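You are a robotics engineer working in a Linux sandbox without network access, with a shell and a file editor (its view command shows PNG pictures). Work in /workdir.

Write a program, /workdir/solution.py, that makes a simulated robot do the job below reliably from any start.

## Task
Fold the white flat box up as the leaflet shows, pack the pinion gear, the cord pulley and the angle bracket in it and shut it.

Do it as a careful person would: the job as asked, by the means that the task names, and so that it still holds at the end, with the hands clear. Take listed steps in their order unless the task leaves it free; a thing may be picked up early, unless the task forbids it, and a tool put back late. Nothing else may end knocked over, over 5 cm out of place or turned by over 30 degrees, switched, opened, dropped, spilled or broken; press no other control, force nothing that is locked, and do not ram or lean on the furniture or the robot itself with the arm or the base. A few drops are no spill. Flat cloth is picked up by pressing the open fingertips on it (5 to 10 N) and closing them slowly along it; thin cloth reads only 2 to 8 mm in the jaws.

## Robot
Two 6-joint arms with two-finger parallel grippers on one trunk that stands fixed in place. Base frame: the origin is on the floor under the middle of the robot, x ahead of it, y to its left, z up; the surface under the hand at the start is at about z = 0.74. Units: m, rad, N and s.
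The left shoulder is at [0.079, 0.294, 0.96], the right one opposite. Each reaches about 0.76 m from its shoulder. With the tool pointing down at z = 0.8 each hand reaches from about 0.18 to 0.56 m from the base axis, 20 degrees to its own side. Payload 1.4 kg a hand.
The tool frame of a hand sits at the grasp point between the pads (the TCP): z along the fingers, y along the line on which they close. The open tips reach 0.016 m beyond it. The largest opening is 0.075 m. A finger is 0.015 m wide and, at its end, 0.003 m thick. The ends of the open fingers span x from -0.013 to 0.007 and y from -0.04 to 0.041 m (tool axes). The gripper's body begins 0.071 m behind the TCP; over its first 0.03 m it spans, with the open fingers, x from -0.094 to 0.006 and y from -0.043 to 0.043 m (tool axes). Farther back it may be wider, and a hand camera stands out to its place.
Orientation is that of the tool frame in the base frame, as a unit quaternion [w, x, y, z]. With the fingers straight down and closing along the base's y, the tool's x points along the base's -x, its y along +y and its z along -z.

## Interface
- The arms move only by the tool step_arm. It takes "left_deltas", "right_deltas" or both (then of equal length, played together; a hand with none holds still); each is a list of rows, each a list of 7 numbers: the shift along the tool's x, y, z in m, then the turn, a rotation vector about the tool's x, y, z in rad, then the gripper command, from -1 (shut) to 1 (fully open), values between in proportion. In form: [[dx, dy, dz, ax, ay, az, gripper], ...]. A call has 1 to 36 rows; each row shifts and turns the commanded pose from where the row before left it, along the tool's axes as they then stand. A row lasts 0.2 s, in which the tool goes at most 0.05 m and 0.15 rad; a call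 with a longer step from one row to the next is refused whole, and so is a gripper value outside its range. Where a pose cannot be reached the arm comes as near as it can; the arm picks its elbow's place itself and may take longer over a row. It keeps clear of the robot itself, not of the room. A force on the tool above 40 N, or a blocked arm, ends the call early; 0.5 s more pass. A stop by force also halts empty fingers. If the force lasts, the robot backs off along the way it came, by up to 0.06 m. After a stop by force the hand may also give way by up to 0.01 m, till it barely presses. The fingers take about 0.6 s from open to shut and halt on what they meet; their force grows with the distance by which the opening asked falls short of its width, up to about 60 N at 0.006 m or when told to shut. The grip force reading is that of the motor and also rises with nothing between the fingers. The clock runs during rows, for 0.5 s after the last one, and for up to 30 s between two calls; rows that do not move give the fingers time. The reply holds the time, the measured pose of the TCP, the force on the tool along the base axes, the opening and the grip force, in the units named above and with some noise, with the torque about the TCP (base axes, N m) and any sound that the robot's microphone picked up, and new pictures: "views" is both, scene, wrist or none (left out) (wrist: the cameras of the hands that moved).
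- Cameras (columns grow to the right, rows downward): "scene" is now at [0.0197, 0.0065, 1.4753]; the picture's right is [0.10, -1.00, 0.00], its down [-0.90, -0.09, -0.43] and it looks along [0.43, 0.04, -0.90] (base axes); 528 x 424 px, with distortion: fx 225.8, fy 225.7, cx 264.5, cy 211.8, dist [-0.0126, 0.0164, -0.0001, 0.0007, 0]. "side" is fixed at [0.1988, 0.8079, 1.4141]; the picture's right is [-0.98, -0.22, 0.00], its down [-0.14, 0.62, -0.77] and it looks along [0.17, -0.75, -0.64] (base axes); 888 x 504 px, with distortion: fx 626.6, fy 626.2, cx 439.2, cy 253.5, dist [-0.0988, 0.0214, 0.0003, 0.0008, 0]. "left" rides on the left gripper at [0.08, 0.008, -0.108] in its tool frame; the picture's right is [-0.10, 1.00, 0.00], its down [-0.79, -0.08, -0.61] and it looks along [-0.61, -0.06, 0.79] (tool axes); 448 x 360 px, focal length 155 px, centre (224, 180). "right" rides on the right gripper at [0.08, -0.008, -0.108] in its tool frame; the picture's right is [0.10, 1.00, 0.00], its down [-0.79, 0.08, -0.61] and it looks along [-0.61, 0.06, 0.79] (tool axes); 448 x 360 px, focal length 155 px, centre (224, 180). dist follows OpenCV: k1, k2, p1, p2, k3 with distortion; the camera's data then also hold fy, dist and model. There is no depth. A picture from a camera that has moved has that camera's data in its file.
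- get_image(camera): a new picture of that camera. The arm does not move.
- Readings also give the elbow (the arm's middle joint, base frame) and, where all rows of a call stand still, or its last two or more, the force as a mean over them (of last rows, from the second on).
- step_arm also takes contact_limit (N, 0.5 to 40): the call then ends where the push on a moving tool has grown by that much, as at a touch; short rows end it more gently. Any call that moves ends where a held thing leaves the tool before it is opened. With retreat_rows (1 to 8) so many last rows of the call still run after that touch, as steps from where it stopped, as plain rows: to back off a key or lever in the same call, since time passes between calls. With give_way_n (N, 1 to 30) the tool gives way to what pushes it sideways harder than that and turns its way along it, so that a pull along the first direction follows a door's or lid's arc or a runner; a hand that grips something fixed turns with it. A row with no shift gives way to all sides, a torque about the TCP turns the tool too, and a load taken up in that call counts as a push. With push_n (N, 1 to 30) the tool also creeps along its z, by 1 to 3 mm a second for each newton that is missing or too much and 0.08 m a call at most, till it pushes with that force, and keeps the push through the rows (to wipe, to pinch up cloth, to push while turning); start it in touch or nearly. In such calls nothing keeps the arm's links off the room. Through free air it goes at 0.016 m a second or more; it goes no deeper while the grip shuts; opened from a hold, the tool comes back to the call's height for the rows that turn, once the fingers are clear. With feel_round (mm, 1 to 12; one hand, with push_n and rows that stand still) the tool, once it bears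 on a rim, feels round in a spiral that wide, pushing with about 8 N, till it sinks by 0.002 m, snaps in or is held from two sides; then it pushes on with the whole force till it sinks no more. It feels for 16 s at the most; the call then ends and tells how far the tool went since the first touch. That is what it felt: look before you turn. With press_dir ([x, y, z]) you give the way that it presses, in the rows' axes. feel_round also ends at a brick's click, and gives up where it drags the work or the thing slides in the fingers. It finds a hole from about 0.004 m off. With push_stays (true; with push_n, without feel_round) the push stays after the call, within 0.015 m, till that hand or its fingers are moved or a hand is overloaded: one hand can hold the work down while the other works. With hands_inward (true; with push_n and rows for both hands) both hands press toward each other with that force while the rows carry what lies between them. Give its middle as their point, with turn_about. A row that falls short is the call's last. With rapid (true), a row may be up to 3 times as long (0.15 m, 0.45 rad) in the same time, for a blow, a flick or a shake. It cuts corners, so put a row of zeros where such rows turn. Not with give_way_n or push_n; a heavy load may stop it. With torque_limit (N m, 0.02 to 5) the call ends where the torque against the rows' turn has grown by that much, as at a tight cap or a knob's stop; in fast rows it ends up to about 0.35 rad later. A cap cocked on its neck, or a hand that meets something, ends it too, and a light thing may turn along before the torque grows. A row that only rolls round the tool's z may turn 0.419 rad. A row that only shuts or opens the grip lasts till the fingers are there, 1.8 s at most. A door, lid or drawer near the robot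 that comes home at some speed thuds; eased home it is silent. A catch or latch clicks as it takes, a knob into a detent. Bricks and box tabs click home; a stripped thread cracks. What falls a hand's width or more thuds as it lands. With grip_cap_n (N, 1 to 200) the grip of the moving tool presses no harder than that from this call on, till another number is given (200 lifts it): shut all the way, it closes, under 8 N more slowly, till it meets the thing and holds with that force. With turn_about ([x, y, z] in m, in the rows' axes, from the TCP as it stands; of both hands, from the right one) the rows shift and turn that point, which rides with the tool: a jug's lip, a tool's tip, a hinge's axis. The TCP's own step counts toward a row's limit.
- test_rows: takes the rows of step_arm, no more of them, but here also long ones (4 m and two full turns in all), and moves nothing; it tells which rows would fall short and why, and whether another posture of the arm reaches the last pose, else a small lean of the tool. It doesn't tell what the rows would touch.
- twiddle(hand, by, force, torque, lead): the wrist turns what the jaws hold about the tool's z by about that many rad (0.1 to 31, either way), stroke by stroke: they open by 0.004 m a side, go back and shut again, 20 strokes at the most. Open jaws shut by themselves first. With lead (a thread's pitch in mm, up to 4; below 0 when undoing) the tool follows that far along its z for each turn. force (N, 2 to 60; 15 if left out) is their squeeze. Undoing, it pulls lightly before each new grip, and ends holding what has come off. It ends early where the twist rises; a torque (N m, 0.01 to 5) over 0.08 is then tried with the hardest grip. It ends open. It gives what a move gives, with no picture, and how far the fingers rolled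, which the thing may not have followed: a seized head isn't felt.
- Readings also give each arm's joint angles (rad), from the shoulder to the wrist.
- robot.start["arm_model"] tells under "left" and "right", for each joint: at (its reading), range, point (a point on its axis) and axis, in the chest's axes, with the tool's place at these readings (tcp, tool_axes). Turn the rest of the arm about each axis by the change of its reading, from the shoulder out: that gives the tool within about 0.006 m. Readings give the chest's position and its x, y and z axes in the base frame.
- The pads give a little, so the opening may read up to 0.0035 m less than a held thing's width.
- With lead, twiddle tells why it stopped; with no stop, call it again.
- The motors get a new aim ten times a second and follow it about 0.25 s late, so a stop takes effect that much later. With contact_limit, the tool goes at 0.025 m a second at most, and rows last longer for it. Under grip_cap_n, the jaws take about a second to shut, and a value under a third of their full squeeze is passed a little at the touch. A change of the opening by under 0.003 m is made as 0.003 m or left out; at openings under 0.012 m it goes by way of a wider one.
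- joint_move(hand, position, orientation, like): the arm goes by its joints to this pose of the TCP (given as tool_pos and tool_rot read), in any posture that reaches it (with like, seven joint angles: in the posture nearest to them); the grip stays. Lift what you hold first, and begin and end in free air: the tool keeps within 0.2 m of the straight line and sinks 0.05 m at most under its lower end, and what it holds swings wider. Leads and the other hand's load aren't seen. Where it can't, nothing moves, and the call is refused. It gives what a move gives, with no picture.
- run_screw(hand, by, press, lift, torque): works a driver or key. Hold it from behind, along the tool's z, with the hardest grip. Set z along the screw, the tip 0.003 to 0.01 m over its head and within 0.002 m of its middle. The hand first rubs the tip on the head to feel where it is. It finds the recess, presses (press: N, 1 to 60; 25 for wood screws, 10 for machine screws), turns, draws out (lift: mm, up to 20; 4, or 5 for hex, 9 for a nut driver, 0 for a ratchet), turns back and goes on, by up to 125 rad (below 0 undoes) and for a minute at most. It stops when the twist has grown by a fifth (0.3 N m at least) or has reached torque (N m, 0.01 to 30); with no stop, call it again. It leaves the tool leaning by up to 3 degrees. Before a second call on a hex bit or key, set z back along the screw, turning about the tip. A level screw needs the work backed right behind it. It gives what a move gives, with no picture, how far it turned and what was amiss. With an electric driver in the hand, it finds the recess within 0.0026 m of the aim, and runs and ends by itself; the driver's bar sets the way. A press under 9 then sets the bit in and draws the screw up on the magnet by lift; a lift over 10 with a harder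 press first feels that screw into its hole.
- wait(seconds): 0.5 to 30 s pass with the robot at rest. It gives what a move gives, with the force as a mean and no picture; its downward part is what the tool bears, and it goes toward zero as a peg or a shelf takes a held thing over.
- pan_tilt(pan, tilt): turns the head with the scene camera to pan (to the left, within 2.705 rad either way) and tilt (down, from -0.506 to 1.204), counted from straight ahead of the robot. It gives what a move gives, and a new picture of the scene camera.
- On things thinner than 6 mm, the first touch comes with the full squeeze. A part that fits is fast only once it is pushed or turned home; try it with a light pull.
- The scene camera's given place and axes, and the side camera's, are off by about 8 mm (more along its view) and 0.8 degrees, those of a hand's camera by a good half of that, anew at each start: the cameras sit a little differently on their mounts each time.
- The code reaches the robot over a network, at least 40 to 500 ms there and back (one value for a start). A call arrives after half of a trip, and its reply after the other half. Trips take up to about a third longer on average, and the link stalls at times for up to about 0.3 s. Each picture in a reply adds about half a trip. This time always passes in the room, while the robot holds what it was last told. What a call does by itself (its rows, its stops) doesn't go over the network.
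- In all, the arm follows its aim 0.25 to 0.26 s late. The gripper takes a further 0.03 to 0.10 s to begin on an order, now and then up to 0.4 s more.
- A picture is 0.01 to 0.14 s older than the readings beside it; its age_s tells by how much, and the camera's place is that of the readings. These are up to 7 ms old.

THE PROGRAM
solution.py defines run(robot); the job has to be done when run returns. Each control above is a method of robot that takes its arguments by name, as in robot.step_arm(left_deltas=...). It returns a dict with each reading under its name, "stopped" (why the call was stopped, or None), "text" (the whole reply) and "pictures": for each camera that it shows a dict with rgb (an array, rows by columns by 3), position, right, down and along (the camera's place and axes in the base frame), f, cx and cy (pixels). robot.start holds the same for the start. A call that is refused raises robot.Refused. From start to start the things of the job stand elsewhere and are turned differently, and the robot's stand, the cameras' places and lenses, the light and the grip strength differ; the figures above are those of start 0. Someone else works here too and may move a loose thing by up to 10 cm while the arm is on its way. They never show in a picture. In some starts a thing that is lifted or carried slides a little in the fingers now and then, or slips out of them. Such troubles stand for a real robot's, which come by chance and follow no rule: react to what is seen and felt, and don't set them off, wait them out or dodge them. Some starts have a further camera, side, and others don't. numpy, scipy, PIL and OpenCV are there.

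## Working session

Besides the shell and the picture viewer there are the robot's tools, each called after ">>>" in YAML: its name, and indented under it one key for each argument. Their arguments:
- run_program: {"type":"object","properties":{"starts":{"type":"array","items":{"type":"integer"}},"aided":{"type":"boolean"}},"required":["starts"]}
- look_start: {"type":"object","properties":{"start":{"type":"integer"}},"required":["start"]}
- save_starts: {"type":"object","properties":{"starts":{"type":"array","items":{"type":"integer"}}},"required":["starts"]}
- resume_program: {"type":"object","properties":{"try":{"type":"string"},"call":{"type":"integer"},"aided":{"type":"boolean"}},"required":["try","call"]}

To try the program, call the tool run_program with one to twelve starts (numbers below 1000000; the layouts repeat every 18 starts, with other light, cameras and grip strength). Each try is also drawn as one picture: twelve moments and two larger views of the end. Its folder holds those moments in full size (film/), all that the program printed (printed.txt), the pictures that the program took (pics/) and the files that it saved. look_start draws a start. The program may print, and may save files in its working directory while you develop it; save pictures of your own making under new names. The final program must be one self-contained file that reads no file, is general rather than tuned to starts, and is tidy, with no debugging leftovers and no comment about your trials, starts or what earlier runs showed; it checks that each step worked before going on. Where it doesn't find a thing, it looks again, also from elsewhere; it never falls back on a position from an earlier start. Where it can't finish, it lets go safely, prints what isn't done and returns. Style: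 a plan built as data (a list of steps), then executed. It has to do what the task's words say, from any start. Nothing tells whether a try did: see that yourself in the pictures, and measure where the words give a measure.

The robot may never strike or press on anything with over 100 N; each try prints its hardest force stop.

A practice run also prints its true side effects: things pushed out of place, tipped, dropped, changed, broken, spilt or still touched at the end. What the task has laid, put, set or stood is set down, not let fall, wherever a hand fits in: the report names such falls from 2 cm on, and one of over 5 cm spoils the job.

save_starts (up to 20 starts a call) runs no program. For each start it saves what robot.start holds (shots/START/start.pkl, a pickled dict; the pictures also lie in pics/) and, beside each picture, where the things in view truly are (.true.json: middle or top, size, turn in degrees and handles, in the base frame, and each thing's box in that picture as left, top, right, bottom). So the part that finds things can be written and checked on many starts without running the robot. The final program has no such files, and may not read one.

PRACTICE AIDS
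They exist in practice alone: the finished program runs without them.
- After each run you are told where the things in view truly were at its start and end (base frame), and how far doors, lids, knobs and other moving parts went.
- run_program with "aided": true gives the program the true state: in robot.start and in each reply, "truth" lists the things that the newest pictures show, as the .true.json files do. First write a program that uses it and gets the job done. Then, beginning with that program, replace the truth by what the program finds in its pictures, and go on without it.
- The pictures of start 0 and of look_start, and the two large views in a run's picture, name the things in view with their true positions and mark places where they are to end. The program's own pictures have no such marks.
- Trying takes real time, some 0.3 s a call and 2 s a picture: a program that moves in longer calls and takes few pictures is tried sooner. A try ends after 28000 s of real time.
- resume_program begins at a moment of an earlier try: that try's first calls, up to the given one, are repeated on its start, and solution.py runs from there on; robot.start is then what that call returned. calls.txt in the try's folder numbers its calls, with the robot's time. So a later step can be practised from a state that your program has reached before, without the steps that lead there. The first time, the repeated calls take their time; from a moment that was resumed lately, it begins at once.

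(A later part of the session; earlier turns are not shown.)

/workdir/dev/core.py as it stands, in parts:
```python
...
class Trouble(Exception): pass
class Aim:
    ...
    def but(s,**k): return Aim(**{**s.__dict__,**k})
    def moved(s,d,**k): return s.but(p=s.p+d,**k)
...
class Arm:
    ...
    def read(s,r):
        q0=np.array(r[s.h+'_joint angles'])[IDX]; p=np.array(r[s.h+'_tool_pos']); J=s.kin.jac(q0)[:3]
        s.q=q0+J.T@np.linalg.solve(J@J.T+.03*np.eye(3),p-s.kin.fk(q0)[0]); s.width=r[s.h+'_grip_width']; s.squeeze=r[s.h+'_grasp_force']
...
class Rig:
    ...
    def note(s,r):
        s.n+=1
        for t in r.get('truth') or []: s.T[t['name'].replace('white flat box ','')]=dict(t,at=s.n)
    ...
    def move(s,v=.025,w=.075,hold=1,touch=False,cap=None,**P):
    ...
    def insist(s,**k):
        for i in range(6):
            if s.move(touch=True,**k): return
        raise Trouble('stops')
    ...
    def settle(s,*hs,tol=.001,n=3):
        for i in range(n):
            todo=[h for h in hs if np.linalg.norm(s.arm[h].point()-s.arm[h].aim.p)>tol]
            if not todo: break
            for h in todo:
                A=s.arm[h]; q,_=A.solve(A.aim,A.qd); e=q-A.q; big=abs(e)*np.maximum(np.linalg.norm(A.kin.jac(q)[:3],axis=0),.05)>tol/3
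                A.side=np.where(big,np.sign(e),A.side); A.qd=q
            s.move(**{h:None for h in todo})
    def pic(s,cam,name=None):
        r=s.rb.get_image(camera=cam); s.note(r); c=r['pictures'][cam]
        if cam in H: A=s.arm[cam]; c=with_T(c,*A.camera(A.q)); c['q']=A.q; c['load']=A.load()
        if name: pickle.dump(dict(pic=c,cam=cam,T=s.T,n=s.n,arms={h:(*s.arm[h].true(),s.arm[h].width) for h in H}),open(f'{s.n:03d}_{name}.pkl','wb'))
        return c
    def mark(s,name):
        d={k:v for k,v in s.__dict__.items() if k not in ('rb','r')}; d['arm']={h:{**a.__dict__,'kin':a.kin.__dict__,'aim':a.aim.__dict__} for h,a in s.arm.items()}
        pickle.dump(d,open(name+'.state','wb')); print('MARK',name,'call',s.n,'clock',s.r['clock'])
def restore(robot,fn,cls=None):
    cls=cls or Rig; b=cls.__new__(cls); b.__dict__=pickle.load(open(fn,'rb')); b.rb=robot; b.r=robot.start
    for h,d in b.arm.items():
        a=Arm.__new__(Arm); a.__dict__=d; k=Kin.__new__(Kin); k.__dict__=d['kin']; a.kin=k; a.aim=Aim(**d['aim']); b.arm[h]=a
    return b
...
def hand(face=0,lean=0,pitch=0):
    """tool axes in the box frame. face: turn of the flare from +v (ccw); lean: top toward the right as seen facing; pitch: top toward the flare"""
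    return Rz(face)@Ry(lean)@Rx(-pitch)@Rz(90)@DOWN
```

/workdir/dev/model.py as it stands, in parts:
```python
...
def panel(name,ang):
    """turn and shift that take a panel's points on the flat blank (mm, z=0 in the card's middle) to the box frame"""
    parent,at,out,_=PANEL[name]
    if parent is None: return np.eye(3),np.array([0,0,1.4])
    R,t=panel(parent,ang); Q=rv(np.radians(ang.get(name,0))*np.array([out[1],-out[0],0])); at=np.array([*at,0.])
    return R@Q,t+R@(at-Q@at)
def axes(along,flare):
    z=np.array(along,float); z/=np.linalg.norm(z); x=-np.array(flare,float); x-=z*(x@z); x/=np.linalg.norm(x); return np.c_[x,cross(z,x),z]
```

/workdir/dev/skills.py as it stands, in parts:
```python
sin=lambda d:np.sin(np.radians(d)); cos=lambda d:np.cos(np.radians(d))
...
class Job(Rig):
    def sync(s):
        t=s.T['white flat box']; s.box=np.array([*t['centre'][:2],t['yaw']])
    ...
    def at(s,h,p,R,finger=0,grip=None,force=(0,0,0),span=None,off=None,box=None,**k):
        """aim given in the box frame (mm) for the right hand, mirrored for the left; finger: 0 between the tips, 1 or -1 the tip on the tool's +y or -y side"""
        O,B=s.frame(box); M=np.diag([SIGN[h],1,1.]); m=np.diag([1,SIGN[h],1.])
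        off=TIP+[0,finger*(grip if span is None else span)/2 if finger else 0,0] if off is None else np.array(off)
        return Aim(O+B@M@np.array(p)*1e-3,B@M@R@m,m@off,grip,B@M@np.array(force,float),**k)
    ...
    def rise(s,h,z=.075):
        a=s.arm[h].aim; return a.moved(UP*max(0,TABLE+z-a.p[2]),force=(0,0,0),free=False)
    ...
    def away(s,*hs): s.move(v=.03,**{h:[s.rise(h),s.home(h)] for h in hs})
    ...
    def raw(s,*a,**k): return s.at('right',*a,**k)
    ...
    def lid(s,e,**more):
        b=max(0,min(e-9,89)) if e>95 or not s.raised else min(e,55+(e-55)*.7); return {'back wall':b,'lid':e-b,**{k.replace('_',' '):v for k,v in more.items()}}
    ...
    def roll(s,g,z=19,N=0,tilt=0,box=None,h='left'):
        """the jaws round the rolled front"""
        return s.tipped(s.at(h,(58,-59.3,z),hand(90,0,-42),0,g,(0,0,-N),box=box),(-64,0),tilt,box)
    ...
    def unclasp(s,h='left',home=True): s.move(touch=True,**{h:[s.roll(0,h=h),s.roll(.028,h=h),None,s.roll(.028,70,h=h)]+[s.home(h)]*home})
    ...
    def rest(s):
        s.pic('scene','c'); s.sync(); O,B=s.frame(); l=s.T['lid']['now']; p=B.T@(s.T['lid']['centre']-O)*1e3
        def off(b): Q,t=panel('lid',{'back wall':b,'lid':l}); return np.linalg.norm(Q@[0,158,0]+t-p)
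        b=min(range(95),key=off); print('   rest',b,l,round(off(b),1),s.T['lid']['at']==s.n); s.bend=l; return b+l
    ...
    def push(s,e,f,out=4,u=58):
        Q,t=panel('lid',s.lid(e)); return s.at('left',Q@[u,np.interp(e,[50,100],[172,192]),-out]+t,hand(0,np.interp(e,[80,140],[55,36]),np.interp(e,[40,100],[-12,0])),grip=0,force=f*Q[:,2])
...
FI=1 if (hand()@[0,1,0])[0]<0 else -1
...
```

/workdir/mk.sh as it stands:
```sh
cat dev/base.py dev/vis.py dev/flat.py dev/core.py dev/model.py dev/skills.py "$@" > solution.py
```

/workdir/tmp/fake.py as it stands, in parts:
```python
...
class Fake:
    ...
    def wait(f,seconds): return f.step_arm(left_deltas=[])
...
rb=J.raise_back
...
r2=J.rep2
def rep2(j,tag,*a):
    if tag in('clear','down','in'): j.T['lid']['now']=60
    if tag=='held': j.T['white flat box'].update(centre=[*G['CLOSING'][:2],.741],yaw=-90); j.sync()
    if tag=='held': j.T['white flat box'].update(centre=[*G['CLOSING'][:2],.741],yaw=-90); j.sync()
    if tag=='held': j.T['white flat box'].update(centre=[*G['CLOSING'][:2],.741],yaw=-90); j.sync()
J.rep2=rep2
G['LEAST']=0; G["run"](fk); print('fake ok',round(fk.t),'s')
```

View /workdir/tmp/a.png

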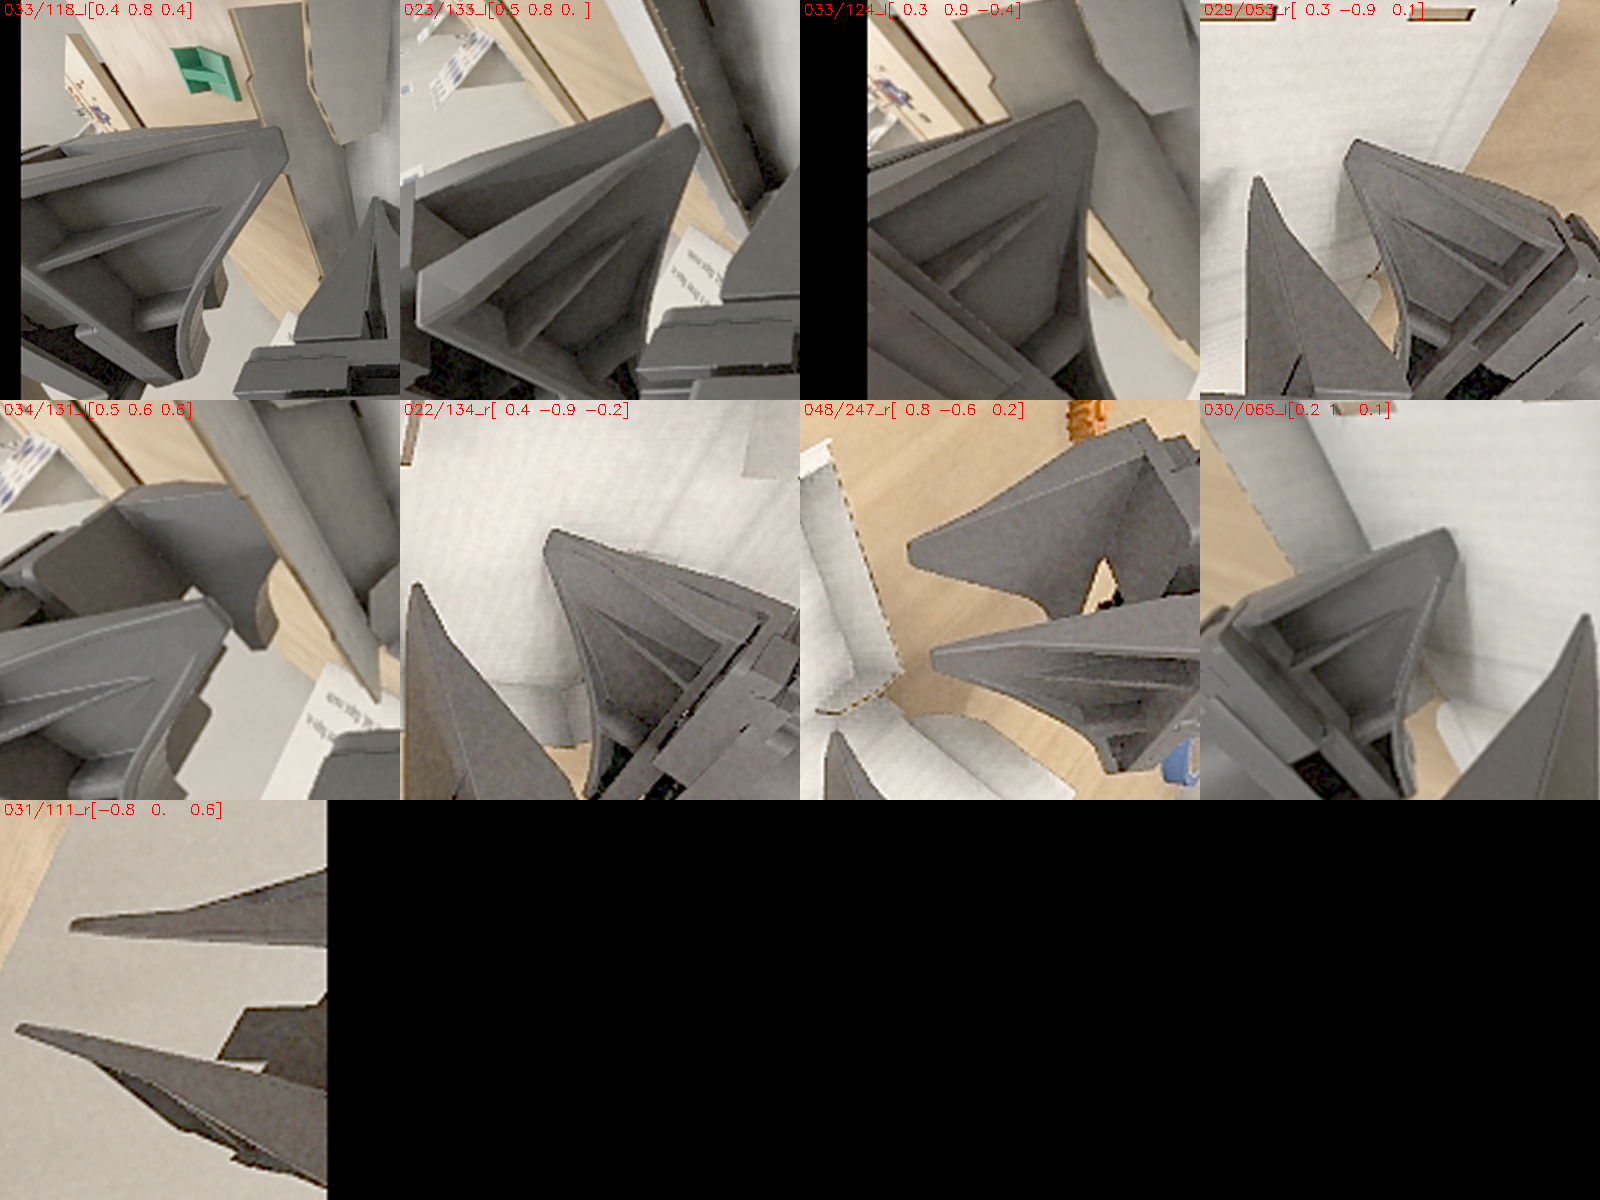

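```bash
cd /workdir
cat > tmp/e2.py <<'E'
class J2(Job):
    def corner(s,h,e,w,P=0,down=0,fwd=0,wide=0,lift=0,ang=None,back=0,de=35):
        Q,t=panel('lid',ang or s.lid(e)); U=67; c=9; d=np.array([82+29*cos(w)+1.4*sin(w)-U,29*sin(w)-1.4*cos(w)+1.4]); L=np.linalg.norm(d); g=np.sqrt(L*L-c*c)-1.2+wide
        ga=np.degrees(np.arctan2(*d)-np.arcsin(c/L)); R=panel('lid',{'lid':max(e,122)})[0]@axes((-cos(ga)*cos(de),-sin(de),sin(ga)*cos(de)),(0,-1,0))
        return s.at(h,Q@[U,176,-1.4-lift]+t-back*R[:,2],R,grip=g*1e-3,force=(-P,-fwd,-down),off=TIP+[.003,FI*g/2e3,0])
    def rim(s,g,z=32,N=0,back=0,side=0): return s.at('right',(60,-59.3,z),hand(90,0,-57),0,g,(side,back,-N))
    def guide(s,v,z=45,f=0): return s.raw((30,v,z),hand(90,-20,-32),grip=0,force=(0,f,0),off=TIP+[0,FI*.0028,0])
    def prebend(s):
        h,o='left','right'; N=('back wall','lid','lid flap','left lid wing','right lid wing','left side','right side'); push=s.push
        s.move(touch=True,hold=2,right=s.roll(0,N=3,box=CLOSING,h=o)); s.box=np.array(CLOSING); s.unclasp(o,False); e0=s.rest()
        s.move(right=[s.rim(.032,62),s.rim(.032)],left=[push(e0,0,26,135).but(free=True),push(e0,0,26)]); s.move(touch=True,hold=2,right=[s.rim(.018),s.rim(0),s.rim(0,N=6)]); s.pic(o,'r'); s.sync(); s.rep2('held',*N)
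        way=[push(e0+12,.6,14),push(75,1.2,9),push(95,1.8),push(110,2.2),push(122,2.3),push(138,2.5)]
        s.move(touch=True,**{h:way,o:[s.rim(0,N=8,back=b) for b in (1,2,2.5,2.5,2.5,2)]}); s.note(s.rb.wait(seconds=5)); s.pic(o,'r'); s.rep2('bent',*N)
        s.move(touch=True,**{h:[push(115,1),push(95,0),push(72,0,12),push(72,0,12,140)],o:[s.rim(0,N=8),s.rim(0,N=6)]})
    def wings_in(s):
        h,o='left','right'; N=('back wall','lid','lid flap','left lid wing','right lid wing','left side','right side'); c=s.corner; push=s.push
        e=s.rest(); l=s.bend; ang={'back wall':e-l,'lid':l}; a=c(h,e,55,wide=22,lift=12,ang=ang); E=124
        s.move(**{h:[a.moved([0,.06,0],free=True),a]}); s.pic(o,'r'); s.rep2('ready',*N)
        way=[c(h,e,55,wide=22,ang=ang)]+[c(h,x,55,0,f*cos(180-x),f*sin(x),wide=16) for x,f in ((100,1.2),(E,1.8))]
        s.move(touch=True,**{h:way,o:[s.rim(0,N=8,back=b) for b in (0,1.2,1.8)]}); s.pic(o,'r'); s.rep2('down',*N); s.sync()
        BITE=((55,0,2),(66,2,0),(80,2.2,0),(92,1,0),(101,0,0))
        for part in (BITE[:1],BITE[1:3],BITE[3:]):
            s.move(touch=True,hold=2,**{h:[c(h,E,w,P,1,1.5,x) for w,P,x in part],o:[s.rim(0,N=8,back=1.5,side=-P) for w,P,x in part]}); s.pic(o,'r'); s.rep2(f'bite{part[-1]}',*N)
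        if s.T['left lid wing']['now']<80: raise Trouble('wing')
        out=s.rim(.018).moved([0,-.026,.03]); s.mark('bitten')
        s.move(touch=True,**{h:c(h,E,101,0,2.5,.3),o:[s.rim(0,N=2),s.rim(.018),None,s.rim(.018,38),out]}); s.pic(o,'r'); s.rep2('released',*N); s.sync()
        if s.T['lid']['now']<30: raise Trouble('lid')
        a=c(o,E,55,wide=22,lift=9)
        s.move(**{o:[out.moved([-.01,-.06,.03]),a.moved([0,-.06,0],free=True),a]}); s.pic(o,'r'); s.rep2('alone',*N)
        for part in (((55,0,16),(55,0,2)),BITE[1:3],BITE[3:]):
            s.move(touch=True,hold=2,**{o:[c(o,E,w,P,1,.2,x) for w,P,x in part],h:[c(h,E,101,P,2,.2).but(p=s.arm[h].aim.p,R=s.arm[h].aim.R) for w,P,x in part]}); s.pic(o,'r'); s.rep2(f'bite{part[-1]}',*N)
        for x in (136,147):
            s.move(touch=True,v=.012,hold=2,**{k:c(k,x,101,0,1.5,.2) for k in H}); s.pic(o,'r'); s.rep2(f'down{x}',*N)
        s.pic('scene','c'); s.rep2('in',*N); s.mark('in'); s.sync()
        if s.T['lid']['now']<45: raise Trouble('open')
        leave=lambda k:[c(k,147,101,wide=7,lift=3),None,c(k,147,101,wide=7,lift=3,back=45)]
        s.move(touch=True,**{h:leave(h)+[c(h,147,101,wide=7,lift=50,back=55),push(147,0,30).but(free=True),push(147,0,8),push(147,2)]}); s.pic(o,'r'); s.rep2('left out',*N)
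        s.move(touch=True,**{o:leave(o)}); s.pic(o,'r'); s.rep2('right out',*N); s.sync()
        s.move(touch=True,**{h:push(154,3)}); s.pic(o,'r'); s.rep2('pushed',*N)
        s.move(touch=True,hold=4,**{h:push(150,0,10)}); s.pic(o,'r'); s.rep2('lifted',*N); s.sync(); s.mark('loose')
        s.move(right=[s.guide(-70,65).moved([0,-.1,.03],free=True),s.guide(-70,50),s.guide(-56)]); s.settle(o)
        for part,v in ((((152,3),(160,4)),-52),(((166,5),),-52),(((172,6),),-52),(((180,9),),-66),(((180,16),),-66)):
            s.insist(v=.015,hold=2,**{h:[push(*x) for x in part],o:s.guide(v,f=1.5*(v>-60))}); s.pic(o,'r'); s.rep2(f'lid{part[-1]}',*N)
        s.note(s.rb.wait(seconds=8)); s.insist(**{h:[push(180,0),s.rise(h,.12)]}); s.pic(o,'r'); s.rep2('free',*N)
CLOSING=(.375,0,-90)
def run(robot):
    s=restore(robot,'/workdir/runs/044_start5/wings.state',J2); s.sync()
    s.prebend(); s.mark('bent'); s.wings_in(); s.away(*H); s.note(s.rb.wait(seconds=10)); s.rest(); s.rep2('end','back wall','lid','lid flap')
E
sh mk.sh tmp/e2.py; python3 - <<'E'
s=open('/workdir/tmp/fake.py').read()
a=s.index('def rep2'); b=s.index('J.rep2=rep2')
s=s[:a]+"""def rep2(j,tag,*a):
    if tag in('clear','down','in'): j.T['lid']['now']=60; j.T['left lid wing']['now']=90
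    if tag=='held': j.T['white flat box'].update(centre=[*G['CLOSING'][:2],.741],yaw=-90); j.sync()
"""+s[b:]
open('/workdir/tmp/fake.py','w').write(s)
E
python3 tmp/fake.py 5 2>&1 | tail -12
```

```text
tight at call 267 hands/platform/table/commanded/leaflet [ 77.  23.  43.  77. 232.] wings_in 602
fake ok 76 s
```

```bash
cd /workdir; ls; cat tmp/e2.py
```

```text
dev
mk.sh
pics
runs
shots
solution.py
start0
tmp
class J2(Job):
    def corner(s,h,e,w,P=0,down=0,fwd=0,wide=0,lift=0,ang=None,back=0,de=35):
        Q,t=panel('lid',ang or s.lid(e)); U=67; c=9; d=np.array([82+29*cos(w)+1.4*sin(w)-U,29*sin(w)-1.4*cos(w)+1.4]); L=np.linalg.norm(d); g=np.sqrt(L*L-c*c)-1.2+wide
        ga=np.degrees(np.arctan2(*d)-np.arcsin(c/L)); R=panel('lid',{'lid':max(e,122)})[0]@axes((-cos(ga)*cos(de),-sin(de),sin(ga)*cos(de)),(0,-1,0))
        return s.at(h,Q@[U,176,-1.4-lift]+t-back*R[:,2],R,grip=g*1e-3,force=(-P,-fwd,-down),off=TIP+[.003,FI*g/2e3,0])
    def rim(s,g,z=32,N=0,back=0,side=0): return s.at('right',(60,-59.3,z),hand(90,0,-57),0,g,(side,back,-N))
    def guide(s,v,z=45,f=0): return s.raw((30,v,z),hand(90,-20,-32),grip=0,force=(0,f,0),off=TIP+[0,FI*.0028,0])
    def prebend(s):
        h,o='left','right'; N=('back wall','lid','lid flap','left lid wing','right lid wing','left side','right side'); push=s.push
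        s.move(touch=True,hold=2,right=s.roll(0,N=3,box=CLOSING,h=o)); s.box=np.array(CLOSING); s.unclasp(o,False); e0=s.rest()
        s.move(right=[s.rim(.032,62),s.rim(.032)],left=[push(e0,0,26,135).but(free=True),push(e0,0,26)]); s.move(touch=True,hold=2,right=[s.rim(.018),s.rim(0),s.rim(0,N=6)]); s.pic(o,'r'); s.sync(); s.rep2('held',*N)
        way=[push(e0+12,.6,14),push(75,1.2,9),push(95,1.8),push(110,2.2),push(122,2.3),push(138,2.5)]
        s.move(touch=True,**{h:way,o:[s.rim(0,N=8,back=b) for b in (1,2,2.5,2.5,2.5,2)]}); s.note(s.rb.wait(seconds=5)); s.pic(o,'r'); s.rep2('bent',*N)
        s.move(touch=True,**{h:[push(115,1),push(95,0),push(72,0,12),push(72,0,12,140)],o:[s.rim(0,N=8),s.rim(0,N=6)]})
    def wings_in(s):
        h,o='left','right'; N=('back wall','lid','lid flap','left lid wing','right lid wing','left side','right side'); c=s.corner; push=s.push
        e=s.rest(); l=s.bend; ang={'back wall':e-l,'lid':l}; a=c(h,e,55,wide=22,lift=12,ang=ang); E=124
        s.move(**{h:[a.moved([0,.06,0],free=True),a]}); s.pic(o,'r'); s.rep2('ready',*N)
        way=[c(h,e,55,wide=22,ang=ang)]+[c(h,x,55,0,f*cos(180-x),f*sin(x),wide=16) for x,f in ((100,1.2),(E,1.8))]
        s.move(touch=True,**{h:way,o:[s.rim(0,N=8,back=b) for b in (0,1.2,1.8)]}); s.pic(o,'r'); s.rep2('down',*N); s.sync()
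        BITE=((55,0,2),(66,2,0),(80,2.2,0),(92,1,0),(101,0,0))
        for part in (BITE[:1],BITE[1:3],BITE[3:]):
            s.move(touch=True,hold=2,**{h:[c(h,E,w,P,1,1.5,x) for w,P,x in part],o:[s.rim(0,N=8,back=1.5,side=-P) for w,P,x in part]}); s.pic(o,'r'); s.rep2(f'bite{part[-1]}',*N)
        if s.T['left lid wing']['now']<80: raise Trouble('wing')
        out=s.rim(.018).moved([0,-.026,.03]); s.mark('bitten')
        s.move(touch=True,**{h:c(h,E,101,0,2.5,.3),o:[s.rim(0,N=2),s.rim(.018),None,s.rim(.018,38),out]}); s.pic(o,'r'); s.rep2('released',*N); s.sync()
        if s.T['lid']['now']<30: raise Trouble('lid')
        a=c(o,E,55,wide=22,lift=9)
        s.move(**{o:[out.moved([-.01,-.06,.03]),a.moved([0,-.06,0],free=True),a]}); s.pic(o,'r'); s.rep2('alone',*N)
        for part in (((55,0,16),(55,0,2)),BITE[1:3],BITE[3:]):
            s.move(touch=True,hold=2,**{o:[c(o,E,w,P,1,.2,x) for w,P,x in part],h:[c(h,E,101,P,2,.2).but(p=s.arm[h].aim.p,R=s.arm[h].aim.R) for w,P,x in part]}); s.pic(o,'r'); s.rep2(f'bite{part[-1]}',*N)
        for x in (136,147):
            s.move(touch=True,v=.012,hold=2,**{k:c(k,x,101,0,1.5,.2) for k in H}); s.pic(o,'r'); s.rep2(f'down{x}',*N)
        s.pic('scene','c'); s.rep2('in',*N); s.mark('in'); s.sync()
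        if s.T['lid']['now']<45: raise Trouble('open')
        leave=lambda k:[c(k,147,101,wide=7,lift=3),None,c(k,147,101,wide=7,lift=3,back=45)]
        s.move(touch=True,**{h:leave(h)+[c(h,147,101,wide=7,lift=50,back=55),push(147,0,30).but(free=True),push(147,0,8),push(147,2)]}); s.pic(o,'r'); s.rep2('left out',*N)
        s.move(touch=True,**{o:leave(o)}); s.pic(o,'r'); s.rep2('right out',*N); s.sync()
        s.move(touch=True,**{h:push(154,3)}); s.pic(o,'r'); s.rep2('pushed',*N)
        s.move(touch=True,hold=4,**{h:push(150,0,10)}); s.pic(o,'r'); s.rep2('lifted',*N); s.sync(); s.mark('loose')
        s.move(right=[s.guide(-70,65).moved([0,-.1,.03],free=True),s.guide(-70,50),s.guide(-56)]); s.settle(o)
        for part,v in ((((152,3),(160,4)),-52),(((166,5),),-52),(((172,6),),-52),(((180,9),),-66),(((180,16),),-66)):
            s.insist(v=.015,hold=2,**{h:[push(*x) for x in part],o:s.guide(v,f=1.5*(v>-60))}); s.pic(o,'r'); s.rep2(f'lid{part[-1]}',*N)
        s.note(s.rb.wait(seconds=8)); s.insist(**{h:[push(180,0),s.rise(h,.12)]}); s.pic(o,'r'); s.rep2('free',*N)
CLOSING=(.375,0,-90)
def run(robot):
    s=restore(robot,'/workdir/runs/044_start5/wings.state',J2); s.sync()
    s.prebend(); s.mark('bent'); s.wings_in(); s.away(*H); s.note(s.rb.wait(seconds=10)); s.rest(); s.rep2('end','back wall','lid','lid flap')
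```

>>> resume_program:
  try: "044_start5"
  call: 224
  aided: true

```text
start 5: the program crashed; ended at 544 s after 38 calls; force stops 0; side effects: flatbox lid is still touched; picture: runs/051_start5/film.png
truly, at the start (base frame, m): white flat box middle [0.326, -0.022, 0.741], turned -68.0 degrees; pinion gear middle [0.318, 0.199, 0.751], turned 121.0 degrees; white flat box inside top [0.327, -0.022, 0.743], turned -68.0 degrees; cord pulley middle [0.202, -0.224, 0.75], turned 76.0 degrees; angle bracket middle [0.3, -0.235, 0.751], turned 76.0 degrees; white flat box left side middle [0.286, 0.075, 0.741], turned to 0.0 degrees (shut 90.0, open 0.0); white flat box left back ear middle [0.361, 0.105, 0.741], turned to 0.0 degrees (shut 90.0, open 0.0); white flat box right front ear middle [0.289, -0.15, 0.741], turned to 0.0 degrees (shut 90.0, open 0.0); white flat box back wall middle [0.401, 0.008, 0.741], turned to -0.0 degrees (shut 90.0, open 0.0); white flat box left front ear middle [0.21, 0.044, 0.741], turned to 0.0 degrees (shut 90.0, open 0.0); white flat box left lid wing middle [0.438, 0.126, 0.741], turned to 0.0 degrees (shut 90.0, open 0.0); white flat box right side middle [0.365, -0.12, 0.741], turned to 0.0 degrees (shut 90.0, open 0.0); white flat box lid middle [0.472, 0.037, 0.741], turned to -0.0 degrees (shut 90.0, open 0.0); white flat box front wall middle [0.25, -0.053, 0.741], turned to -0.0 degrees (shut 90.0, open 0.0); white flat box wall top middle [0.23, -0.061, 0.741], turned to -0.0 degrees (shut 90.0, open 0.0); white flat box right back ear middle [0.44, -0.089, 0.741], turned to 0.0 degrees (shut 90.0, open 0.0)
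truly, at the end (base frame, m): white flat box middle [0.334, -0.02, 0.741], turned -85.0 degrees; pinion gear middle [0.332, 0.37, 0.751], turned 121.0 degrees; white flat box inside top [0.336, -0.02, 0.743], turned -85.0 degrees; cord pulley middle [0.202, -0.224, 0.75], turned 76.0 degrees; angle bracket middle [0.3, -0.235, 0.751], turned 76.0 degrees; white flat box right lid wing middle [0.355, -0.11, 0.816], turned to 47.3 degrees (shut 90.0, open 0.0); white flat box left lid wing middle [0.34, 0.071, 0.815], turned to 51.9 degrees (shut 90.0, open 0.0); white flat box right side middle [0.341, -0.107, 0.76], turned to 88.2 degrees (shut 90.0, open 0.0); white flat box lid middle [0.357, -0.018, 0.821], turned to 43.2 degrees (shut 90.0, open 0.0); white flat box right back ear middle [0.398, -0.081, 0.76], turned to 89.5 degrees (shut 90.0, open 0.0); white flat box lid flap middle [0.307, -0.023, 0.853], turned to 89.7 degrees (shut 90.0, open 0.0); white flat box left side middle [0.327, 0.066, 0.76], turned to 89.5 degrees (shut 90.0, open 0.0); white flat box left back ear middle [0.388, 0.05, 0.76], turned to 89.5 degrees (shut 90.0, open 0.0); white flat box right front ear middle [0.28, -0.089, 0.761], turned to 89.7 degrees (shut 90.0, open 0.0); white flat box back wall middle [0.396, -0.015, 0.76], turned to 90.0 degrees (shut 90.0, open 0.0); white flat box wall top middle [0.274, -0.025, 0.779], turned to 85.8 degrees (shut 90.0, open 0.0)
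truly, parts that move: white flat box left side turns from 90 (shut) to 0 (open) degrees: 0 at the start, 0 to 90.5 on the way, 89.5 at the end; white flat box left back ear turns from 90 (shut) to 0 (open) degrees: 0 at the start, 0 to 96.9 on the way, 89.5 at the end; white flat box right front ear turns from 90 (shut) to 0 (open) degrees: 0 at the start, 0 to 89.7 on the way, 89.7 at the end; white flat box back wall turns from 90 (shut) to 0 (open) degrees: -0 at the start, -0 to 91.1 on the way, 90 at the end; white flat box left front ear turns from 90 (shut) to 0 (open) degrees: 0 at the start, 0 to 0 on the way, 0 at the end; white flat box left lid wing turns from 90 (shut) to 0 (open) degrees: 0 at the start, 0 to 94.9 on the way, 51.9 at the end; white flat box right side turns from 90 (shut) to 0 (open) degrees: 0 at the start, 0 to 89.6 on the way, 88.2 at the end; white flat box lid turns from 90 (shut) to 0 (open) degrees: -0 at the start, -0 to 51.1 on the way, 43.2 at the end
): the held thing left the tool; the commanded pose is now the measured one']
251 bite(55, 0, 2) l[-74  10  90] F[-1 -1  0] w29.5 g47 r[88  8 88] F[0 0 0] w54.7 g0 bw=86 l=38 lf=90 llw=93 rlw=57 ls=90 rs=90 box[366 -14 742] -91 t0
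253 bite(80, 2.2, 0) l[-72  17  99] F[ 2 -1 -4] w29.5 g46 r[69 19 96] F[-2  0  1] w34.9 g8 bw=85 l=41 lf=90 llw=94 rlw=84 ls=90 rs=90 box[362 -14 742] -91 t0
   !! 254 ['stopped in row 5 (right hand): the held thing left the tool; the commanded pose is now the measured one']
255 bite(101, 0, 0) l[-75   8  90] F[-1 -1  0] w29.5 g47 r[72 13 87] F[0 0 0] w28.8 g41 bw=84 l=42 lf=90 llw=93 rlw=110 ls=90 rs=90 box[365 -16 744] -90 t1
257 down136 l[-69   9  92] F[ 4  1 -3] w29.5 g47 r[71  8 84] F[-3  1 -1] w29.5 g0 bw=84? l=46 lf=90 llw=92 rlw=61 ls=90 rs=90 box[367 -16 742] -92 t0
259 down147 l[-66  -3  93] F[ 4  1 -6] w29.2 g45 r[68 -1 78] F[-3  1 -2] w29.2 g0 bw=91? l=51 lf=90 llw=95 rlw=50 ls=90 rs=88 box[363 -20 747] -95 t5
260 in l[-66  -3  93] F[ 4  1 -6] w29.2 g45 r[68 -1 78] F[-3  1 -2] w29.2 g0 bw=91 l=51 lf=90 llw=95 rlw=49 ls=90 rs=88 box[363 -20 747] -95 t5
MARK in call 260 clock 539.0
262 left out l[-61 -18  87] F[0 0 0] w0.0 g38 r[62  7 77] F[-3  1 -2] w29.2 g0 bw=90 l=43 lf=90 llw=52 rlw=47 ls=90 rs=88 box[334 -20 741] -85 t0
Traceback (most recent call last):
  File "solution.py", line 609, in run
    s.prebend(); s.mark('bent'); s.wings_in(); s.away(*H); s.note(s.rb.wait(seconds=10)); s.rest(); s.rep2('end','back wall','lid','lid flap')
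                                 ~~~~~~~~~~^^
  File "solution.py", line 599, in wings_in
    s.move(touch=True,**{o:leave(o)}); s.pic(o,'r'); s.rep2('right out',*N); s.sync()
    ~~~~~~^^^^^^^^^^^^^^^^^^^^^^^^^^^
  File "solution.py", line 216, in move
    P={h:a if isinstance(a,list) else [a] for h,a in P.items()}; seq=s.plan(P,v,w); N=len(next(iter(seq.values()))); size=36-hold
                                                                     ~~~~~~^^^^^^^
  File "solution.py", line 211, in plan
    if m<.04: raise Trouble(f'{h} hand cannot reach {c.p} {q} {m}')
              ^^^^^^^^^^^^^^^^^^^^^^^^^^^^^^^^^^^^^^^^^^^^^^^^^^^^^
<run_path>.Trouble: right hand cannot reach [ 0.3626 -0.084   0.8227] [ 0.1989  0.7906  2.7503 -1.508   0.8165  1.6448] 0.027882820948318177
```

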